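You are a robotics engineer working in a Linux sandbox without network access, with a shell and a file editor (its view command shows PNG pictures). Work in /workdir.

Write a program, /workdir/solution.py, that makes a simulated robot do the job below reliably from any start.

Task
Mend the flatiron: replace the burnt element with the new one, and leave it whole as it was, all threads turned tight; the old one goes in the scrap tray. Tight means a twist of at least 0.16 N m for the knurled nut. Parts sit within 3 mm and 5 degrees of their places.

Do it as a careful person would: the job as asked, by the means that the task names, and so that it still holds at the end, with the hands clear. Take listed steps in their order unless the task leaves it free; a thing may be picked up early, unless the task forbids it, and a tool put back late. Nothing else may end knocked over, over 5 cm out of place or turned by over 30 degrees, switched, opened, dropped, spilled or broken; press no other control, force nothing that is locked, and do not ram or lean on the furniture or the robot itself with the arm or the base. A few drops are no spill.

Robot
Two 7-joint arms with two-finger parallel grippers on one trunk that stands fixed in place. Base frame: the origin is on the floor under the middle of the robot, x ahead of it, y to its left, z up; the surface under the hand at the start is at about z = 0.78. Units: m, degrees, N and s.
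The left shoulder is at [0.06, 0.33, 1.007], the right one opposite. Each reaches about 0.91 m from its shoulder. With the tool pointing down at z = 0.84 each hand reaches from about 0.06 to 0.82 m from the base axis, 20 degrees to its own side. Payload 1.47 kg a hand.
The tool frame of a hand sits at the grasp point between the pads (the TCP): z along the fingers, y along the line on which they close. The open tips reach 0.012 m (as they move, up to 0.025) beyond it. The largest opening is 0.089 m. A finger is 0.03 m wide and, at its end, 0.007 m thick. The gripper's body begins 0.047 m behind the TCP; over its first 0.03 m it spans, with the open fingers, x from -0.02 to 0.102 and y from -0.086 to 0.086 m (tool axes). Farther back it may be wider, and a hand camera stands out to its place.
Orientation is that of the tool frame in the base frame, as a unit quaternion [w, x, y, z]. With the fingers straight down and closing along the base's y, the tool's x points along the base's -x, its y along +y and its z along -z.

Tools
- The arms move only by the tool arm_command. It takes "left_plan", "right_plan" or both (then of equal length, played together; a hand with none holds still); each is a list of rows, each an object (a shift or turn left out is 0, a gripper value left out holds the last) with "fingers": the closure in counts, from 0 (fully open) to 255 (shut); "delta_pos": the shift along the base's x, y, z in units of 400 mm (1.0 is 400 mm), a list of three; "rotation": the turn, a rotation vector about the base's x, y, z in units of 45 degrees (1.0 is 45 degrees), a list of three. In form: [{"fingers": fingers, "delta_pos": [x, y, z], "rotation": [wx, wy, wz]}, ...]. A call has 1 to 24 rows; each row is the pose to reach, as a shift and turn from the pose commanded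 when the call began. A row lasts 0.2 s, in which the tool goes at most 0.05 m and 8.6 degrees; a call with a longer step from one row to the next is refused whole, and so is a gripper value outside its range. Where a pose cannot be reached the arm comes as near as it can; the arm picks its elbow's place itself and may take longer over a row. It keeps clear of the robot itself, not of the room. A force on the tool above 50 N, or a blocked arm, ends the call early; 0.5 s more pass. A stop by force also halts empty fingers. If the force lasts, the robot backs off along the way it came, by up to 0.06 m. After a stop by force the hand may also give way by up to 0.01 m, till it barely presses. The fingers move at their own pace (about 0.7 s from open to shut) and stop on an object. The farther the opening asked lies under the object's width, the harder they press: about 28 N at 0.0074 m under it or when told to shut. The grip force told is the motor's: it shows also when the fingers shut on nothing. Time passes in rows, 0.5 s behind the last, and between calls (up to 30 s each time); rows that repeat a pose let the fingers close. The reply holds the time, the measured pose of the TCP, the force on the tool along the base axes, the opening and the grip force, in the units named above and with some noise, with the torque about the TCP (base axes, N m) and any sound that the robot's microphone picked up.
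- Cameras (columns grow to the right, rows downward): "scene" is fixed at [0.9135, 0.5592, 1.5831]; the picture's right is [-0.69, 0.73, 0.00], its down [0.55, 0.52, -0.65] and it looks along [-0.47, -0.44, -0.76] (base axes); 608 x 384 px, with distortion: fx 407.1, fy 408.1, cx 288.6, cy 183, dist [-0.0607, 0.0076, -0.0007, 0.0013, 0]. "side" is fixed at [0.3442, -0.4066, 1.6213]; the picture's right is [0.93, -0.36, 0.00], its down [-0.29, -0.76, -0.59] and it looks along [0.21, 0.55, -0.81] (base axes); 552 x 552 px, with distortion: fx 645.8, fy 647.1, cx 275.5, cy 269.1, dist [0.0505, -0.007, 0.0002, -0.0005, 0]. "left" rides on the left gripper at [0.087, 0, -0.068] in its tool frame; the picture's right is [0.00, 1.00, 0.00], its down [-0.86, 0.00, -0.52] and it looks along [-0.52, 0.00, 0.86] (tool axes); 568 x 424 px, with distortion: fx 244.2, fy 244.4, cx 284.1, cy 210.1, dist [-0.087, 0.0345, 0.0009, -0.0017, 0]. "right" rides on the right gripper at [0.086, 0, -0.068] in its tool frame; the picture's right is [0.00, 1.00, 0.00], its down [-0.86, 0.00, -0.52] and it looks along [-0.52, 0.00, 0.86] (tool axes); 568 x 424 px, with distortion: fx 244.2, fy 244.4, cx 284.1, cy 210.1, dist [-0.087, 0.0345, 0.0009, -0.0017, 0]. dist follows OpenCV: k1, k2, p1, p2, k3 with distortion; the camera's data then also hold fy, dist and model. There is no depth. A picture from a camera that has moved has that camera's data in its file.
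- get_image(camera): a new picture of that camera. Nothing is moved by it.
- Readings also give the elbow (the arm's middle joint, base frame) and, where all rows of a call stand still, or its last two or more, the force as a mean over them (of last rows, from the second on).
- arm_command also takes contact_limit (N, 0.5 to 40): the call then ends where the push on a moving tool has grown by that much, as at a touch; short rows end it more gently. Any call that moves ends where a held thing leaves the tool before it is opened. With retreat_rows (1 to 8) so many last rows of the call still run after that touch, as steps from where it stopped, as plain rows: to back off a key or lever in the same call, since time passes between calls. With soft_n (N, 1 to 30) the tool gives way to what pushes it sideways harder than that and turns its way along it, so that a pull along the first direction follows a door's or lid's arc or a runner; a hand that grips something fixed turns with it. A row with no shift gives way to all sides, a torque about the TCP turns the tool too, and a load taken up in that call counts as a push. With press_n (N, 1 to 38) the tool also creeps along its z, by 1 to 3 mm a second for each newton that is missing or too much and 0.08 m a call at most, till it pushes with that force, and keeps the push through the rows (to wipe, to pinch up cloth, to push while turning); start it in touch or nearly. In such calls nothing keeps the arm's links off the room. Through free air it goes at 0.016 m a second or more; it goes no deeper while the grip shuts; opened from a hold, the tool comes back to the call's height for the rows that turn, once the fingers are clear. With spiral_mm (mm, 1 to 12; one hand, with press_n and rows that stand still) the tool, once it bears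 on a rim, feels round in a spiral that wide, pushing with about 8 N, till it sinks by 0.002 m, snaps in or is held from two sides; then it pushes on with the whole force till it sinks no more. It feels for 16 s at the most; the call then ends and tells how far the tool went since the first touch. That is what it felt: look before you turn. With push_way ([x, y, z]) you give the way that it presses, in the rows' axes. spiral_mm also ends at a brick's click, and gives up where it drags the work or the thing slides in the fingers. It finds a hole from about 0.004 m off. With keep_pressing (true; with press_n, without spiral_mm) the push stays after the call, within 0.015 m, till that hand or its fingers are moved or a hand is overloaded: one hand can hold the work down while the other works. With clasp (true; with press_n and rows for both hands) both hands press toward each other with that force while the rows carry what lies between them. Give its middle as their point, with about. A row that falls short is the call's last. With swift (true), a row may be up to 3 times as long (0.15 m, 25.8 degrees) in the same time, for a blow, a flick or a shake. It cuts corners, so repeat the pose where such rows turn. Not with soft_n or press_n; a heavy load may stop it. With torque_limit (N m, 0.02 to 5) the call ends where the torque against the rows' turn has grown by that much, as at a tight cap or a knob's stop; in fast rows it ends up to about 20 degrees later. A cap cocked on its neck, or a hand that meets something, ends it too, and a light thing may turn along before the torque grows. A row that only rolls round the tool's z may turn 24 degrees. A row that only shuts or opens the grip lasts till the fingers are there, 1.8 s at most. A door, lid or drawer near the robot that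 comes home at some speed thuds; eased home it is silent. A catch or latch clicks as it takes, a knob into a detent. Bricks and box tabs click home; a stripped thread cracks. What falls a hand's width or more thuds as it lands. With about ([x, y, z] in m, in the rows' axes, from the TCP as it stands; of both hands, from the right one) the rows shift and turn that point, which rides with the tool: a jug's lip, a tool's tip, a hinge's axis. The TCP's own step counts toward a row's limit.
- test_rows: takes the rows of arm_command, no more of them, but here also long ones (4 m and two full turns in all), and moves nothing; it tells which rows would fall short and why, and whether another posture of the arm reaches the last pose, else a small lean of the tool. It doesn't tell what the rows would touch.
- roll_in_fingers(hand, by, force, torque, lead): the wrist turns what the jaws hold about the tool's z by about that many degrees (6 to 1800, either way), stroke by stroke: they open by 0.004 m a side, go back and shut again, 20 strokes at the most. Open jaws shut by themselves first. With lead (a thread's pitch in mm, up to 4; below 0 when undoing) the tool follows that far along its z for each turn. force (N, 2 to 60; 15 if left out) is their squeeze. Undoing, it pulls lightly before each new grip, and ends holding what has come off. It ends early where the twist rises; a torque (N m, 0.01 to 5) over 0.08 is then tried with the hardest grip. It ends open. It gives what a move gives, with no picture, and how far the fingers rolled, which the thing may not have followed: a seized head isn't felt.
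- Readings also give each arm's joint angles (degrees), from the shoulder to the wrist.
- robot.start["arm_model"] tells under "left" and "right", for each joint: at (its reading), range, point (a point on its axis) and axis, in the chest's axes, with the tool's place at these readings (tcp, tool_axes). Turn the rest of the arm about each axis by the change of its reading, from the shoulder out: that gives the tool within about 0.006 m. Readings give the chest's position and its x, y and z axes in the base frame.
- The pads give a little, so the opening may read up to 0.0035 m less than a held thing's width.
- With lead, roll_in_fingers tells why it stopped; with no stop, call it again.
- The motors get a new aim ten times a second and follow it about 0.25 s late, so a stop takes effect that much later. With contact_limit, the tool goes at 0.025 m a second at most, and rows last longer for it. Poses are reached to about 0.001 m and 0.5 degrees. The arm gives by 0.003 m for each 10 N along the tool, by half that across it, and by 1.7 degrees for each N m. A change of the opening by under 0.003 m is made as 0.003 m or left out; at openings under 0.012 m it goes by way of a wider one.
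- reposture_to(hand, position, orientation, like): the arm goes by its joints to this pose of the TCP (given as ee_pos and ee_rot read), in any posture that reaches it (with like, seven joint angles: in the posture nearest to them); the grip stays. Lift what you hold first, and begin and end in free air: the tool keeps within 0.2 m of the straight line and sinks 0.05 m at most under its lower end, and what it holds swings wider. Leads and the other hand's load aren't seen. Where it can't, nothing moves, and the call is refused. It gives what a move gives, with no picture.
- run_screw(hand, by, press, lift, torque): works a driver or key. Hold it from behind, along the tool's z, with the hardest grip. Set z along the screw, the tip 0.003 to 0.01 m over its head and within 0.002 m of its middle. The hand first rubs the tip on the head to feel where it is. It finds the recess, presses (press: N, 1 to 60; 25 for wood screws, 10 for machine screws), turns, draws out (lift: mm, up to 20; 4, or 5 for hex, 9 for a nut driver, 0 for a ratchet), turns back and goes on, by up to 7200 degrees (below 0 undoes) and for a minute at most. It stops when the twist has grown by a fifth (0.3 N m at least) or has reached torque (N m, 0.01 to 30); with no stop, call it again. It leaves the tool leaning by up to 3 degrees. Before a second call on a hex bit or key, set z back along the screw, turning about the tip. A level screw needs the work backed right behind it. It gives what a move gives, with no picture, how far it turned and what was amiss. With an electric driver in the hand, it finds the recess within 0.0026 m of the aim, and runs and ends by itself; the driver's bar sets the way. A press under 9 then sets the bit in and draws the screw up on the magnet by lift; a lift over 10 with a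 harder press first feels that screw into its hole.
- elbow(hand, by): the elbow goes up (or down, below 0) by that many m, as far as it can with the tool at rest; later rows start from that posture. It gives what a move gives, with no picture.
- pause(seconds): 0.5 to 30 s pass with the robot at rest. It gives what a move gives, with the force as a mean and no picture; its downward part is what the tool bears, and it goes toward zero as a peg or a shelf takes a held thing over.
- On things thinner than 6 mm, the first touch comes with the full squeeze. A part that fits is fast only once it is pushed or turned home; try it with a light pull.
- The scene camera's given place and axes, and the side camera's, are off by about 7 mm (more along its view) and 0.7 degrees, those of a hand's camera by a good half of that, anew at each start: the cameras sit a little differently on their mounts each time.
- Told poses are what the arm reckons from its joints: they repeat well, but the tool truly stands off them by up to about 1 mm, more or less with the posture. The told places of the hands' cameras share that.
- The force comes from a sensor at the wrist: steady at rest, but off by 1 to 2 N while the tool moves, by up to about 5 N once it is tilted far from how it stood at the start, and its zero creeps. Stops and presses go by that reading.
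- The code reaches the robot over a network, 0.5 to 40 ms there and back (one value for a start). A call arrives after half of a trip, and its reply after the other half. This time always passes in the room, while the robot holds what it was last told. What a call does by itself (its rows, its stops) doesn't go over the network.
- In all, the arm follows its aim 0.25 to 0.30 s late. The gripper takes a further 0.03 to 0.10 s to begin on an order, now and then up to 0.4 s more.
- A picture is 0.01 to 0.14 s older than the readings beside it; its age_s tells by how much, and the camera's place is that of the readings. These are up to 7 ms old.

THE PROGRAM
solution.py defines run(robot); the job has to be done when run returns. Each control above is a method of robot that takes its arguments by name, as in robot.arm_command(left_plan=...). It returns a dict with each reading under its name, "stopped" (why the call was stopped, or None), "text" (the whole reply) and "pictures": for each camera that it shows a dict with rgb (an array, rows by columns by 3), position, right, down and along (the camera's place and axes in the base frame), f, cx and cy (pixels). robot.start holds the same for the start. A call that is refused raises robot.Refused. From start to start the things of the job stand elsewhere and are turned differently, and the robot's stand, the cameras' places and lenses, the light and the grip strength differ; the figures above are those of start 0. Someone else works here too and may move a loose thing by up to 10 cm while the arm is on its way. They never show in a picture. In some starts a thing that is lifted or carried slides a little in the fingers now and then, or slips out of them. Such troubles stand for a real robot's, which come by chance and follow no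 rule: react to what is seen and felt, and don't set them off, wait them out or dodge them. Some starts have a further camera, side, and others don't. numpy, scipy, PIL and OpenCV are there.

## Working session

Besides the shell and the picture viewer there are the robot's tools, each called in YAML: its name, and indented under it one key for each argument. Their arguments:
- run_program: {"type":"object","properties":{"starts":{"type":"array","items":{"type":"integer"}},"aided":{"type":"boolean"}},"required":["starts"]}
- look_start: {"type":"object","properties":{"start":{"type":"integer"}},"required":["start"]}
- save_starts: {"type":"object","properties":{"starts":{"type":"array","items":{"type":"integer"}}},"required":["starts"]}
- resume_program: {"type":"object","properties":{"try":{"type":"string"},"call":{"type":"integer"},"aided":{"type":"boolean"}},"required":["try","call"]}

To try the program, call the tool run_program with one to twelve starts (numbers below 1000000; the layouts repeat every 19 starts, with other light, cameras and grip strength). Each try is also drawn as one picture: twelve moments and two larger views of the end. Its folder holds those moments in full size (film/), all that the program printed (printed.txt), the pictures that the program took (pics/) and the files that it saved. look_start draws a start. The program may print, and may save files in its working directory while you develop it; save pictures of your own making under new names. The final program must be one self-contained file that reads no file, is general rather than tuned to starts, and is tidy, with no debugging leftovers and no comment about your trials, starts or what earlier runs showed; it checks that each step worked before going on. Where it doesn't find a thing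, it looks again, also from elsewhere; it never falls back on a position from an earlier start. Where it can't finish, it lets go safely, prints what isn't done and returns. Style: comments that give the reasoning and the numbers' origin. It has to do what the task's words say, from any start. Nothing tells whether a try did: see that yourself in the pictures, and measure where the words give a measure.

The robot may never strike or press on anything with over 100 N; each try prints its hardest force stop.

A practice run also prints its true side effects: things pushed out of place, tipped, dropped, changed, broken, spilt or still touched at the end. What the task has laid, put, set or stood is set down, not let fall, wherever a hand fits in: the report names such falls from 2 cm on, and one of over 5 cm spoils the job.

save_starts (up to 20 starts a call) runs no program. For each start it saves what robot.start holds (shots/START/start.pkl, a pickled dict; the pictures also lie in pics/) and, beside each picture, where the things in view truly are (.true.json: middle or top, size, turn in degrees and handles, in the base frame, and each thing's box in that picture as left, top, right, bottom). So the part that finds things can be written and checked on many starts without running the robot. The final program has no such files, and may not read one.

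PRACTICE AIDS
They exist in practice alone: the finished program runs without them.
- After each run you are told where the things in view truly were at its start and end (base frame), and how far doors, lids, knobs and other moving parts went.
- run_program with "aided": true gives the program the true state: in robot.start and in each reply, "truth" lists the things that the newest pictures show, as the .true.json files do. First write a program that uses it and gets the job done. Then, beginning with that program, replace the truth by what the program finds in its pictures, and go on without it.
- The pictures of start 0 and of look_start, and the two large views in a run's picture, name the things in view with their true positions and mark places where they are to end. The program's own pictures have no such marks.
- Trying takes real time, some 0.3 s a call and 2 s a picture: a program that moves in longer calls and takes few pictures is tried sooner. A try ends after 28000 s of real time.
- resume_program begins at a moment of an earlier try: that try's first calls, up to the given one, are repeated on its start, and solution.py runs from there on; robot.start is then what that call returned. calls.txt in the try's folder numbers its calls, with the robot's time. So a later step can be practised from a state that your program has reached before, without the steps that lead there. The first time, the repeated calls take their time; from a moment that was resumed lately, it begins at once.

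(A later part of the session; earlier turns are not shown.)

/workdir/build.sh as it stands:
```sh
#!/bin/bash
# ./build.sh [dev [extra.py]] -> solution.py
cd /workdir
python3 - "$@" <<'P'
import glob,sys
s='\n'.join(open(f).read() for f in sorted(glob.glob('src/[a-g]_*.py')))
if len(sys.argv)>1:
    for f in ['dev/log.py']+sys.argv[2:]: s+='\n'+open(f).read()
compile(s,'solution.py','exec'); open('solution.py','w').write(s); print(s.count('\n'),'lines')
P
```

```bash
cd /workdir && cat src/g_job.py | sed -n 400,769p
```

```text
            raise Slipped("it jammed on the way up, and was put back")
        if height - hand.aim[2, 3] > 2 * MM:
            hand.slide(hand.nearest(at_height(hand.aim, height)))

    def pick(self, part):
        seated = part.lies_at(self.seat_of(part), 1 * MM)
        grip = part.usual if seated else self.choose_grip(part)
        if seated and part in self.nuts:
            self.unscrew(part)
        else:
            self.travel(at_height(part.pose @ grip, CLEAR))
            self.grasp(part, part.pose @ grip)
        if part.on_edge:  # set down with the hand leaned over halfway, it falls flat
            grip = leaned(part.usual, -50 if abs(grip[2, 2]) < 0.65 else 0)
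        self.held, self.hold, part.grip = part, inv(grip), grip
        self.hand.empty = part.width - 5 * MM
        self.unstack(part)
        self.lift(part.carry_height)

    def bring_over(self, goal, place):
        """Carry the held part over its place (a function) at a thing that may be moved meanwhile."""
        for _ in range(3):
            self.travel(self.held.hand_above(place()))
            self.hand.raise_elbow()
            view, before = self.measure_hold(), goal.pose
            if view is None:
                raise Trouble("it hangs too crookedly in the fingers")
            in_sight = goal.edges(view, self.around(goal))[4].sum() > 40
            if in_sight and not self.match(goal, [before], [view], 0.3):
                self.scan(goal, [view], square(before, 0.12))
            if goal.off(before) < 8 * MM:  # half hidden, it is not measured better than before
                goal.pose = before
                return place()
            self.moved = True
        raise Trouble(f"the {goal.shape.name} does not stay put")

    def lay(self, pose, ground, leeway=6 * MM):
        """Set the held part down at a pose and let go once it rests, unless something is in the way."""
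        hand, part, target = self.hand, self.held, pose @ inv(self.hold)
        if self.descend(stepped(target, 5 * MM * Z)):
            hand.sink(target[2, 3] - 8 * MM, 3, step=2 * MM)
        if (hand.pose - target)[2, 3] > leeway:
            self.lift(part.carry_height)
            return False
        self.release()
        part.pose = flat(*part.pose[:2, 3], ground, yaw_of(part.pose))  # it has settled flat
        return True

    def turn_round(self, handle):
        """A handle that lies where no grip to set it upright is to be had is first laid flat on another
        spot, turned so that there is one."""
        side = np.sign(handle.grip[1, 2])
        tumble = shift(0, 0, 13 * MM) @ turn(90 * side * X) @ shift(0, 0, -42 * MM)  # about its middle
        lying = Part(Shape(HANDLE.name).add(HANDLE, tumble), (0, 0), (0, 0), 0)
        lying.grip, lying.usual = tumble @ handle.grip, tumble @ post_grip(side, -65)
        for _ in range(3):
            things = [self.mat, self.tray, *self.around(handle), *self.taken]
            spot, = self.table.plan([lying], self.hand, things, self.iron.pose, [self.hand.aim])
            self.travel(lying.hand_above(spot))
            if self.lay(spot @ tumble, TABLE, 12 * MM):
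                handle.pose = spot @ tumble
                return
            self.taken.append(Thing(lying.shape, spot))
        raise Trouble("no free spot was found for it")

    def park(self, part):
        if not part.stands_with(part.grip):
            return self.turn_round(part)
        unplanned = part.leans or part.grip is not part.usual or part in (self.burnt, self.new)
        for attempt in range(5):
            if attempt or unplanned or self.moved:
                try:
                    self.plan()
                except Trouble:
                    if part.spot is None:  # otherwise its old spot is still the best there is
                        raise
            self.travel(part.hand_above(part.spot))
            if part.grip is part.usual:
                self.measure_hold()
            if self.lay(part.spot, TABLE, part.droop + (6 + 4 * attempt) * MM):  # it may hang lower than thought
                return
            self.taken.append(Thing(part.shape, part.spot))
        raise Trouble("no free spot was found for it")

    def parked(self, part):
        return part in self.aside and part.lies_at(part.spot, 12 * MM)

    def scrap_pose(self):
        """The burnt element in the tray, heel toward the arm, tipped sideways if the reach needs it."""
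        for tip in sorted(range(-24, 25, 3), key=abs):
            height = (4 + 47 * abs(np.sin(np.radians(tip)))) * MM  # the tray's floor; half the element's width
            for end in (0, 180):
                pose = self.tray.pose @ flat(0, 0, height, end) @ turn(tip * X)
                nose_out = pose[:2, 0] @ (pose[:2, 3] - self.hand.shoulder[:2]) > 0
                if nose_out and self.hand.spare(stepped(pose, 0.03 * Z) @ self.burnt.grip) > SPARE:
                    return pose
        raise Trouble("the scrap tray is out of reach")

    def scrap(self, part):
        part.spot = self.bring_over(self.tray, self.scrap_pose)
        if not self.lay(part.spot, TABLE + 4 * MM):
            raise Trouble("something is in the way")

    def scrapped(self, part):
        x, y, z = carry(inv(self.tray.pose) @ part.pose, [8 * MM, 0, 0])
        return part in self.aside and abs(x) < 0.035 and abs(y) < 0.03 and z < 0.014

    def mount(self, part):
        """Thread the held part onto the studs and lower it to its seat.

        The holes leave 1 mm of play. A miss holds the hand up, or makes the part nod in the
        fingers; then it is measured anew and tried a little to one side."""
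        hand, seat = self.hand, self.bring_over(self.iron, partial(self.seat_of, part))
        entry = STUD_TIP - part.holes[0, 2] - part.seat[2, 3]
        depth = 9 * MM if part in self.nuts else 5 * MM  # a nut's chamfer takes in 3 mm of a near miss
        push = 3 if part is self.new else 5

        def height(above_seat):
            return (seat @ inv(self.hold))[2, 3] + above_seat

        for aim in AIMS:
            holes = carry(self.hold, part.holes)
            hand.settle(seat @ shift(*aim, entry + 4 * MM) @ inv(self.hold), touch=3)
            hand.sink(height(entry - depth), push, step=2 * MM)
            if hand.pose[2, 3] < height(entry - 0.55 * depth):
                self.measure_hold()
                if (carry(self.hold, part.holes) - holes)[:, 2].max() < 2.5 * MM:
                    break
            self.lift(height(entry + 5 * MM))
            self.measure_hold()
        else:
            raise Trouble("its holes did not find the studs")
        if entry > 10 * MM:
            hand.sink(height(5 * MM), 6)
        if hand.pose[2, 3] < height(8 * MM):
            hand.sink(height(-6 * MM), 4, step=2 * MM)
        if part in self.nuts and hand.pose[2, 3] < height(-3.5 * MM):
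            self.turn_over(part)
            raise Trouble("it slid past the thread, and has been turned over")
        if abs(hand.pose[2, 3] - height(0)) > 3.5 * MM:
            raise Trouble("it did not come to rest on its seat")
        self.release()
        part.pose = seat
        self.restack(self.stack + [part])

    def mounted(self, part):
        return part in self.stack

    def draw_in(self, part, needed):
        """Shift a part toward the shoulder, if the hand poses `needed` for it are out of reach."""
        hand = self.hand
        way = max(((hand.nearest(pose, SPARE + 3 * MM) - pose)[:3, 3] for pose in needed), key=norm)
        if min(hand.spare(pose) for pose in needed) >= SPARE:
            return False
        leans = sorted(np.ndindex(13, 7), key=lambda k: abs(k[0] - 6) + 3 * abs(k[1] - 3))
        grips = [leaned(part.pose @ part.grip, 5 * (i - 6), 5 * (j - 3)) for i, j in leans]
        grip = next((pose for pose in grips if hand.spare(pose @ shift(0, 0, 0.03)) >= SPARE), None)
        if grip is None:
            raise Trouble(f"the {part.shape.name} is out of reach")
        self.travel(at_height(grip, CLEAR))
        self.grasp(part, grip)
        hand.rise(8 * MM, step=2 * MM)
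        hand.slide(stepped(hand.aim, way), step=5 * MM)
        hand.slide(stepped(grip, way - 2 * MM * Z), step=2 * MM)
        part.pose, self.moved = stepped(part.pose, way), True
        self.release()
        return True

    def bring_iron_near(self):
        for _ in range(3):
            self.find(self.iron)
            if not self.draw_in(self.iron, [part.hand_above(part.pose) for part in self.stack]):
                return
        raise Trouble("the iron is out of reach")

    def transfer(self, part, put, arrived, goal=None):
        """Find, take and put a part, till a fresh look shows that it has arrived."""
        mishap = None
        for _ in range(10):
            try:
                self.free_hand()
                seat, fell = self.seat_of(part), isinstance(mishap, Slipped)
                if fell and part.lies_at(at_height(seat, part.pose[2, 3]), 15 * MM):
                    part.pose = seat  # it has most likely slid down the studs: the fingers will tell
                else:
                    lost, mishap = mishap and part in self.aside, None
                    if lost:
                        self.hunt(part)
                    if goal:
                        self.find(goal)
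                    if not lost and (goal is not self.iron or part in self.aside):
                        self.find(part)
                    if arrived(part) and not fell:  # what fell into place is still set down properly
                        return
                    level_part = part in self.aside and part not in self.nuts and tilt_of(part.pose) < 30
                    if level_part and self.draw_in(part, [stepped(part.pose @ part.usual, 0.03 * Z)]):
                        continue
                self.pick(part)
                (put if part.grip is part.usual else self.park)(part)
                mishap = None
            except Trouble as trouble:
                print(f"{part.shape.name}: {trouble}")
                mishap = trouble
                if isinstance(trouble, Slipped):
                    self.unstack(part)
                    self.release()
        raise Trouble(f"the {part.shape.name} could not be put in its place")

    def free_hand(self):
        """Start afresh after a failed step: whatever is still held goes back to its spot."""
        if self.held:
            self.lift(self.held.carry_height)
            self.park(self.held)
        self.release()

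    # ---- the nuts

    def take_nut(self, nut, roll):
        """Grip a nut on its stud, with the wrist at this roll."""
        place = self.seat_of(nut)[:3, 3]
        nut.pose = flat(*place, self.hand.bearing(place) + roll)
        self.travel(at_height(nut.pose, CLEAR))
        self.grasp(nut, nut.pose @ nut.grip)

    def unscrew(self, nut):
        """Turn it off stroke by stroke, following the thread, till a light pull lifts it."""
        hand = self.hand
        self.take_nut(nut, -ROLL_END)
        binds = False
        for _ in range(13):
            if binds or nut.seat[2, 3] >= NUT_SEAT + THREAD:
                start = hand.aim
                if hand.rise(10 * MM, touch=6, step=2 * MM):
                    nut.seat[2, 3] = NUT_SEAT + THREAD
                    return
                hand.slide(start)
            back = -ROLL_END - hand.roll_at(hand.aim)
            if back < -10:
                hand.roll(back, nut.width + 7 * MM)
            # Only a tight nut gets the full twist: one that binds farther up would turn the iron.
            limit = {"torque_limit": 0.12} if nut.seat[2, 3] > NUT_SEAT else {}
            binds = not hand.roll(STROKE, 0, LEAD * Z, **limit)
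            nut.seat[2, 3] = min(nut.seat[2, 3] + LEAD * (not binds), NUT_SEAT + THREAD)
        raise Trouble("it does not come off")

    def turn_over(self, nut):
        """A nut that has fallen may lie upside down. It looks the same, but does not take the thread.
        It is set down and rolled over in two goes of 80 degrees: onto its rim, then onto its other face."""
        hand = self.hand
        back, forth = nut.leans = [leaned(nut.usual @ shift(10 * MM * X), pitch) for pitch in (-60, 20)]
        self.lift(nut.carry_height)
        self.park(nut)
        self.travel(at_height(nut.pose @ back, CLEAR))
        for _ in range(2):
            self.grasp(nut, nut.pose @ back)
            hand.rise(0.02)
            hand.slide(stepped(nut.pose @ forth, 0.02 * Z), touch=10)
            hand.raise_elbow()
            hand.sink(TABLE, 3, step=2 * MM)
            hand.fingers(GAPE)
            hand.rise(0.035)
            hand.slide(stepped(nut.pose @ back, 0.035 * Z), touch=10)
        self.release()

    def screw_on(self, nut):
        """Run a nut down till the twist rises, then turn it tight. Tells whether it is home."""
        hand = self.hand
        self.take_nut(nut, ROLL_END)
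        for _ in range(12):
            sink = min(LEAD, nut.seat[2, 3] - NUT_SEAT)
            free = hand.roll(-STROKE, 0, -sink * Z, torque_limit=0.1)
            nut.seat[2, 3] -= sink
            if not free:
                return nut.seat[2, 3] < NUT_SEAT + 1.5 * MM and self.tighten(nut)
            hand.roll(STROKE, nut.width + 7 * MM)
        return False

    def tighten(self, nut):
        """Turn in small steps, reading the twist at rest, till one reading is ample or several are
        enough. The twist dips where the pads ride over a knurl, and then rises again."""
        hand, twists = self.hand, []
        nut.seat[2, 3] = NUT_SEAT
        hand.roll(-60 - hand.roll_at(hand.pose), nut.width + 7 * MM)
        zero = hand.twist
        hand.fingers(0)
        hand.rise(-2 * MM)  # bears down with some 6 N, so that the iron does not turn on its mat
        for _ in range(25):
            hand.roll(-4, 0, pace=2)
            twists.append(hand.twist - zero)
            if twists[-1] >= AMPLY_TIGHT or sum(twist >= TIGHT for twist in twists) == 4:
                return True
        return False

    def fasten(self, nut):
        for _ in range(3):
            self.transfer(nut, self.mount, self.mounted, self.iron)
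            try:
                if self.screw_on(nut):
                    self.release()
                    return
            except Trouble as trouble:
                print(f"nut: {trouble}")
            self.transfer(nut, self.park, self.parked)
        raise Trouble("a nut could not be turned tight")

    # ---- the steps

    def prepare(self):
        """Clear the right hand away, find everything, and choose a spot for each part."""
        idle = Hand(self.robot, "right")
        idle.slide(stepped(idle.pose, np.array([0.30, -0.42, 1.12]) - idle.pose[:3, 3]))
        self.hand.fingers(0)
        views = self.calibrate()
        if not (self.scan(self.tray, views[:2]) or self.scan(self.tray, self.survey(25))):
            raise Trouble("the scrap tray was not found")
        views += self.discover_new(views[:2])
        self.new.spot = self.new.pose
        self.table = Table(views, self.mat, self.tray, self.new)
        self.release()
        self.bring_iron_near()
        self.plan()

    def plan(self):
        """Choose a spot for the held part, and for each that has yet to come off the iron."""
        lying = [part for part in self.aside if part is not self.held]
        stripping = self.burnt in self.stack
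        parts = [part for part in (self.burnt, self.new, self.hood, self.plate, self.handle, *self.nuts)
                 if part is self.held or (stripping and part in self.stack[1:])]
        needed = [self.seat_of(part) @ part.grip for part in (self.burnt, self.new)]
        needed += [part.pose @ part.grip for part in lying if part is not self.burnt]
        needed += [self.scrap_pose() @ self.burnt.grip] * stripping
        things = [self.mat, self.iron, self.tray, *lying, *self.taken]
        for part, spot in zip(parts, self.table.plan(parts, self.hand, things, self.iron.pose, needed)):
            part.spot = spot
        self.moved = False

    def steps(self):
        def step(verb, part, *how):
            return f"{verb} the {part.shape.name}", partial(self.transfer, part, *how)

        return [("finding the things", self.prepare),
                *[step("taking off", part, self.park, self.parked) for part in self.nuts + self.covers],
                step("scrapping", self.burnt, self.scrap, self.scrapped, self.tray),
                *[step("fitting", part, self.mount, self.mounted, self.iron)
                  for part in [self.new] + self.covers[::-1]],
                *[("screwing a nut on", partial(self.fasten, nut)) for nut in self.nuts]]

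    def withdraw(self):
        """Set down what is held, or at the worst lower it where it is, and take the hand away."""
        try:
            self.free_hand()
        except Trouble:
            with suppress(Trouble):
                self.hand.rise(-0.2, touch=4)
            self.release()
        self.travel(flat(0.40, 0.36, 1.10, 0))


def run(robot):
    job = Job(robot)
    steps = job.steps()
    try:
        while steps:
            steps[0][1]()
            steps.pop(0)
        print("The flatiron is mended, and the burnt element is in the scrap tray.")
    except (Trouble, robot.Refused) as trouble:
        print(f"Stopped: {trouble}. Not done: {', '.join(name for name, _ in steps)}.")
    with suppress(Trouble, robot.Refused):
        job.withdraw()
```

```bash
cd /workdir && cat src/c_parts.py src/f_table.py; cat dev/x_h.py; diff -r dev/src_037 src
```

```text
# ---------------------------------------------------------------- the parts
# Sizes in mm, as they measure in the hand camera. A part's origin lies midway between its
# two holes, on its underside, with x toward the nose. Colours are shares of the table's white.

STUDS = (-50, 50)


def outline(inset=0.0, heel=-90.0):
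    """The sole's outline, drawn in all round and cut off at the heel; the parts above share it."""
    side = np.array([[-90, 44], [-83.8, 49.8], [-60, 53.4], [-30, 53.9], [4.5, 50.5], [34, 43.2],
                     [63.4, 31], [89, 16.4], [108.5, 2]])
    lines = ConvexHull(np.r_[side, side * [1, -1]]).equations + [0, 0, inset]
    return HalfspaceIntersection(np.r_[lines, [[-1, 0, heel]]], np.zeros(2)).intersections


def make_base():
    shape = Shape("base").solid(prism(outline(), 0, 8), creases=1)
    for x in STUDS:
        shape.solid(prism(disc(x, 0, 2.6, 12), 8, 118), weight=0.4)
    return shape.colour((0.8, 0.8, 0.8), [(-85, 25), (-85, -25), (-40, 50), (-40, -50), (103, 0)], 8)


def make_element(name, colour, burnt):
    rim = outline(6.8)
    side = np.array(sorted(rim[rim[:, 1] > 0].tolist()))
    shape = Shape(name).solid(prism(rim, 0, 2.5))
    shape.solid(prism(box(-80.9, -66.2, -16.8, 16.8), 2.5, 16), creases=1)
    for x in STUDS:
        shape.mark(disc(x, 0, 3.2, 12), 2.5, DARK, 3)
    for y in (-1, 1):
        shape.mark(disc(-74, 9 * y, 3, 8), 16.5, weight=1.5)
        for x in -59.3 + 5.52 * np.arange(25):  # the turns of the wire, a little aslant
            end = np.interp(x, *side.T) - 5.5
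            slant = 0.03 * (end - 9)
            if not (burnt and y < 0 and -12 < x < 22):  # where the scorch covers them
                shape.mark([[x + slant, 9 * y], [x - slant, end * y]], 2.5, LINE, 0.25, closed=False)
    return shape.colour(colour, [(-72, 30), (-72, -30), (-25, 0), (0, 0), (25, 0), (80, 0)], 2.5)


def make_plate():
    shape = Shape("pressure plate").solid(prism(outline(8.8, heel=-62), 0, 6), DARK)
    shape.solid(prism(box(-34.4, 34.4, -6.3, 6.3), 6, 20.3), weight=0.3, creases=1)
    for x in STUDS:
        shape.mark(disc(x, 0, 3.3, 12), 6, weight=2)
    spots = [(x, y) for x in (-50, -15, 20) for y in (-30, 30)] + [(70, 0)]
    return shape.colour((0.35, 0.34, 0.34), spots, 6)


def make_hood():
    shell = np.r_[level(outline(0.3), 0), level(outline(2.6), 23), level(outline(3.9), 26)]
    shape = Shape("hood").solid(shell, weight=0.7).solid(prism(disc(0, 0, 18.9), 26, 40), DARK)
    for x in STUDS:
        shape.mark(disc(x, 0, 3.3, 12), 26, weight=2)
    return shape.colour((0.33, 0.33, 0.34), disc(0, 0, 15, 6), 40)


def make_handle():
    shape = Shape("handle", 3)
    for x in STUDS:
        shape.solid(prism(disc(x, 0, 12.9), 0, 70), creases=1).mark(disc(x, 0, 5, 12), 70, DARK, 2)
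    shape.solid(np.r_[prism(box(-45, 45, -11.3, 11.3), 53, 66), prism(box(-45, 45, -8.5, 8.5), 50, 68.7)])
    shape.solid(prism(box(-81, -55, -11.6, 11.6), 15, 37.6))  # the socket, and its two pins
    for y in (-6, 6):
        shape.solid(prism(disc(y, 26.4, 2, 8), -89.7, -78)[:, [2, 0, 1]])
    red = (0.52, 0.24, 0.24)
    return shape.colour(red, [(-25, 0), (0, 0), (25, 0)], 69).colour(red, [(-73, 0)], 37.6)


def make_nut():
    shape = Shape("nut", 2).solid(prism(disc(0, 0, 12.95), 0, 12), creases=1)
    shape.mark(disc(0, 0, 3.6, 12), 12, weight=1.5)
    for radius, count, z in ((8.5, 6, 11.9), (12.8, 12, 6), (8.5, 6, 0.1)):  # any side may lie uppermost
        shape.colour((0.62, 0.52, 0.24), disc(0, 0, radius, count), z)
    return shape


def make_tray():
    shape = Shape("scrap tray", 8).solid(prism(box(-117.5, 117.5, -67.5, 67.5), 0, 22))
    spots = [(x, y) for x in (-95, -50, 0, 50, 95) for y in (-45, 45)]
    return shape.colour((0.85, 0.27, 0.26), spots, 4)


def make_mat():
    shape = Shape("mat", 8).solid(prism(box(-124.7, 124.7, -74.7, 74.7), 0, 4), DARK)
    spots = [(x, y) for x in (-115, -40, 40, 115) for y in (-66, 66)]
    return shape.colour((0.5, 0.52, 0.55), spots, 4)


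BASE, PLATE, HOOD, HANDLE, NUT = make_base(), make_plate(), make_hood(), make_handle(), make_nut()
NEW = make_element("new element", (0.85, 0.84, 0.75), burnt=False)
BURNT = make_element("burnt element", (0.52, 0.39, 0.29), burnt=True)
TRAY, MAT = make_tray(), make_mat()


# ---------------------------------------------------------------- room on the table

TABLE = 0.78
SOLE = TABLE + 4 * MM                # the iron stands on its mat
STUD_TIP = 118 * MM                  # above the sole's underside, as the seats are
CARRY = SOLE + STUD_TIP + 20 * MM    # parts travel with their undersides this high
WORK_AREA = (0.33, 0.93, -0.42, 0.72)
DEPTH = 0.28  # the strip behind the front edge that the job's things use; clutter stands beyond
CLUTTER = ((0.03, 0.08), (0.045, 0.11), (0.065, np.inf))  # so far beyond it, so high: the leaflet leans back


def lattice(x0, x1, y0, y1, z):
    xs, ys = (np.linspace(a, b, int((b - a) / 14) + 2) for a, b in ((x0, x1), (y0, y1)))
    return np.stack(np.meshgrid(xs, ys, [z]), -1).reshape(-1, 3) * MM


# The hand's underside, half open: finger tips, knuckles, body, camera; and the wrist, for a lean.
UNDERSIDE = np.r_[lattice(-13, 13, -38, 38, -23), lattice(-22, 22, -60, 60, 8), lattice(-22, 22, -80, 80, 40),
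                  lattice(30, 105, -40, 40, 45), lattice(115, 115, -40, 40, 75),
                  np.concatenate([level(disc(0, 0, 46, 12), z) for z in range(77, 260, 35)]) * MM]


class Table:
    """Where the table is bare, as a grid seen from above."""
    CELL = 2.5 * MM

    def __init__(self, views, mat, tray, element):
        self.xs, self.ys = (WORK_AREA[k] + self.CELL * np.arange(
            2 * int((WORK_AREA[k + 1] - WORK_AREA[k]) / self.CELL / 2)) for k in (0, 2))
        layers = [(image / view.white, weight) for view in views
                  for image, weight in [view.from_above(self.xs, self.ys, TABLE)]]
        # Tall things hide the table from some sides, so one clear sight of it is enough.
        # The median takes out the seams and veins of the top.
        self.bare = np.any([(likeness(cv2.medianBlur(image, 5), (0.95, 0.95, 0.95)) > 0.55) & (weight > 1.5)
                            for image, weight in layers], axis=0)
        greys = np.array([np.where(weight > 0, image.mean(-1), np.nan) for image, weight in layers])
        mat_front = carry(mat.pose, mat.shape.corners)[:, 0].min()
        middle = np.abs(self.ys - mat.pose[1, 3] - 0.1) < 0.3
        self.front = self.rim(greys[:, :, middle], self.xs, self.xs < mat_front + 0.02, 1)
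        strip = (self.xs > self.front) & (self.xs < self.front + DEPTH)
        self.left = self.rim(greys[:, strip].transpose(0, 2, 1), self.ys, self.ys > element.pose[1, 3] + 0.03, -1)
        self.back = self.front + DEPTH
        self.bare |= self.heights([mat, tray], 5 * MM) > TABLE  # these are kept track of, wherever they go
        self.bare[self.xs > self.back] = False
        self.bare |= (self.xs < self.front + 0.01)[:, None] | (self.ys > self.left - 0.01)  # the open air

    @staticmethod
    def rim(greys, positions, allowed, inward):
        """The straight line across the first axis where the views agree that the bright top ends."""
        steps = inward * np.log((greys[:, 4:] + 0.05) / (greys[:, :-4] + 0.05))
        seen = np.isfinite(steps)
        strength = np.clip(np.nan_to_num(steps), -0.15, 0.15).sum((0, 2)) / (seen.sum((0, 2)) + 100)
        return positions[2:-2][np.argmax(np.where(allowed[2:-2], cv2.blur(strength, (1, 3)).ravel(), -1))]

    def cells(self, points):
        index = np.round((points[..., :2] - [self.xs[0], self.ys[0]]) / self.CELL).astype(int)
        return np.clip(index, 0, np.array(self.bare.shape) - 1)

    def at(self, grid, points):
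        index = self.cells(points)
        return grid[index[..., 0], index[..., 1]]

    def heights(self, things, margin=0.0):
        """The tops of these things on the table, spread sideways by the margin."""
        grid = np.full(self.bare.shape, TABLE)
        hulls = [carry(thing.pose, points) for thing in things for points in thing.shape.hulls]
        for points in sorted(hulls, key=lambda p: p[:, 2].max()):
            outline = cv2.convexHull(self.cells(points)[:, ::-1].astype(np.int32))
            cv2.fillConvexPoly(grid, outline, float(points[:, 2].max()))
        width = 2 * round(margin / self.CELL) + 1
        return cv2.dilate(grid, cv2.getStructuringElement(cv2.MORPH_ELLIPSE, (width, width)))

    def hindrances(self, things):
        """Heights that the hand had better stay above: these things with a margin, and whatever
        else covers the table, taken to be as high as the element's rest."""
        covered = cv2.dilate(np.uint8(~self.bare), np.ones((5, 5)))
        return np.maximum(self.heights(things, 8 * MM), TABLE + 16 * MM * covered)

    def clears(self, hand_poses, heights):
        """Whether the hand stays above these heights, for each of its poses."""
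        points = np.einsum("...ij,nj->...ni", hand_poses[..., :3, :3], UNDERSIDE) + hand_poses[..., None, :3, 3]
        return (points[..., 2] > self.at(heights, points)).all(axis=-1)

    def spots(self, part, hand, things, home, gap, overhang, stretch):
        """Poses on the bare table for a part, handiest first: `gap` from all things, at most
        `overhang` over the edge, with room for the hand, and in reach at carrying height
        (with `stretch`, just above the table)."""
        inset = 0.02
        if part.shape in (NUT, HANDLE):  # these roll or topple: rather a narrow or far spot than the edge
            inset, gap, stretch = 0.09, min(gap, 6 * MM), True
        free = self.bare & (self.heights(things) <= TABLE)
        room = cv2.distanceTransform(free.astype(np.uint8), cv2.DIST_L2, 3) * self.CELL
        corners = part.shape.corners[:, :2]
        outline = corners[ConvexHull(corners).vertices]
        rim = np.concatenate([np.linspace(a, b, int(norm(b - a) / 0.012) + 1, endpoint=False)
                              for a, b in zip(outline, np.roll(outline, -1, axis=0))])
        footprint = level(np.r_[rim, rim * 0.5], 0)
        places = np.stack(np.meshgrid(self.xs[::3], self.ys[::3], [TABLE]), -1).reshape(-1, 3)
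        places = places[(self.at(room, places) > gap) & (places[:, 0] > self.front + 0.025)
                        & (places[:, 1] < self.left - 0.025)]
        heights, hindrances, poses, costs = self.heights(things, 8 * MM), self.hindrances(things), [], []
        for beyond, height in CLUTTER:
            heights[self.xs > self.back + beyond] = TABLE + height
        aloft = shift(0, 0, CARRY - TABLE)
        for yaw in range(0, 360, 10):
            points = places[:, None] + carry(turn(yaw * Z), footprint)
            space = self.at(room, points).min(axis=1)
            over = np.maximum(self.front - points[..., 0].min(1), points[..., 1].max(1) - self.left)
            good = np.flatnonzero((space >= gap) & (over <= overhang))
            T = np.tile(turn(yaw * Z), (len(good), 1, 1))
            T[:, :3, 3] = places[good]
            usable = np.ones(len(T), bool)
            for grip in np.unique([part.grip, part.usual, *part.leans], axis=0):  # to lay it and to take it
                usable &= hand.reaches((shift(0, 0, 0.04) if stretch else aloft) @ T @ grip)
                usable &= ~hand.strained(T @ grip)
                usable[usable] = self.clears(T[usable] @ grip, heights)
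            poses.append(T[usable])
            costs.append((norm(places[good] - home[:3, 3]) + 0.0005 * abs(wrap(yaw - yaw_of(home)))
                          - 4 * np.minimum(space[good], 0.02) + 4 * np.maximum(over[good], -inset))[usable]
                         + 0.2 * ~self.clears(T[usable] @ part.usual, hindrances)
                         + 0.1 * ~hand.reaches(aloft @ T[usable] @ part.usual))
        return np.concatenate(poses)[np.argsort(np.concatenate(costs))]

    def plan(self, parts, hand, things, home, needed):
        """A spot for each part, such that the hand also keeps room at the `needed` poses."""
        for gap, overhang, stretch in ((14, -10, 0), (10, 0, 0), (8, 15, 0), (8, 15, 1), (6, 30, 1), (3, 40, 1)):
            for skip in (0, 0.15, 0.4, 0.7, 0.95):  # if the first part's spot blocks the rest, vary it
                placed, reserved = [], list(needed)
                for part in parts:
                    steady = part.shape not in (NUT, HANDLE, NEW, BURNT)  # broad and heavy enough to overhang
                    options = self.spots(part, hand, [*things, *placed], home, gap * MM,
                                         (overhang if steady else -8) * MM, stretch)
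                    options = options[0 if placed else int(skip * len(options)):]
                    for pose in options[::len(options) // 150 + 1]:
                        thing = Thing(part.shape, pose)
                        if self.clears(np.array(reserved), self.heights([thing], 8 * MM)).all():
                            placed.append(thing)
                            reserved.append(pose @ part.grip)
                            break
                    else:
                        break
                if len(placed) == len(parts):
                    return [thing.pose for thing in placed]
                if not placed:
                    break
        raise Trouble("there is no room on the table for the parts")

# repeated drops of the handle over its spot
def _drops(self):
    rng = np.random.default_rng(int(self.robot.start['pictures']['left']['rgb'].sum())); part, h = self.handle, self.hand
    first = part.spot
    for k in range(3):
        if _S['t'] > 560 or norm((part.spot - first)[:3, 3]) > 0.06: break
        state = {'armed': True}
        def put(p):
            if state['armed']:
                state['armed'] = False
                up = rng.uniform(0.08, 0.14); t = part.spot @ shift(0, 0, up) @ part.usual @ turn(rng.uniform(-10, 10) * Y) @ turn(rng.uniform(-3, 3) * X)
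                h.slide(h.nearest(t)); _log('SCENARIO handle', k, 'up %.3f' % up, _ps(part.spot)); _print('drop', k, 'up %.3f' % up, 'edge %.3f' % (part.spot[0, 3] - self.table.front))
                h.empty = -np.inf
                try: h.play([(o * Z, STILL, h.counts(GAPE)) for o in (0.003, 0.006, 0.01)])
                except Slipped: pass
                raise Slipped('INJECTED')
            _print('   retaken, grip usual', p.grip is p.usual); self.park(p)
        self.transfer(part, put, lambda p: not state['armed'] and self.parked(p))
        _print('   recovered', _S['t'])
_hunt1 = Job.hunt
def hunt(self, thing):
    if _S['t'] > 760: raise self.robot.Refused('test over')
    _hunt1(self, thing); _print('   found', _ps(thing.pose), _err(thing))
Job.hunt = hunt
_steps0 = Job.steps
Job.steps = lambda self: _steps0(self)[:4] + [('drops', partial(_drops, self))]

_wrap('turn_round', lambda j, r: _ps(j.handle.pose))
_tr = Job.turn_round
def turn_round(self, h): _tr(self, h); _print('   turned round', _ps(h.pose))
Job.turn_round = turn_round
diff -r dev/src_037/g_job.py src/g_job.py
30,34d29
< def from_below(grips):
<     """With such a grip, the hand would be in the table before the part stood upright."""
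<     return grips[..., 2, 2] < 0.1
< 
< 
63c58,59
<             self.grips += [post_grip(side, pitch) for pitch in (-60, -70, -90, -110, -125) for side in (1, -1)]
---
>             self.grips += [post_grip(side, pitch) @ turn(yaw * Z) for pitch in (-60, -70, -90, -110, -125)
>                            for yaw in (0, 180) for side in (1, -1)]
76a73,76
>     def stands_with(self, grip):
>         """Whether this grip can set it upright; some of the handle's would put the hand into the table."""
>         return self.shape is not HANDLE or carry(grip, UNDERSIDE)[:, 2].min() > 0
> 
351c351
<                 + 2 * from_below(np.array(grips))
---
>                 + 2 * np.array([not part.stands_with(grip) for grip in grips])
357c357
<         cost[0] -= 1 if part.shape is NUT else 6
---
>         cost[0] -= 1 if part.shape is NUT or tilt_of(part.pose) > 30 else 6
364a365,366
>         if len(self.blocked) > 1:  # a finger may be meeting something beside it, so they keep closer
>             self.hand.fingers(part.width + 11 * MM)
447,448c449,450
<         """A handle that has fallen with its top away from the arm is first laid flat on another spot,
<         turned so that a grip to set it upright is in reach."""
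---
>         """A handle that lies where no grip to set it upright is to be had is first laid flat on another
>         spot, turned so that there is one."""
464c466
<         if from_below(part.grip):
---
>         if not part.stands_with(part.grip):
```

```bash
cd /workdir && ./build.sh dev dev/x_h.py && nproc
```

```text
1799 lines
2
```

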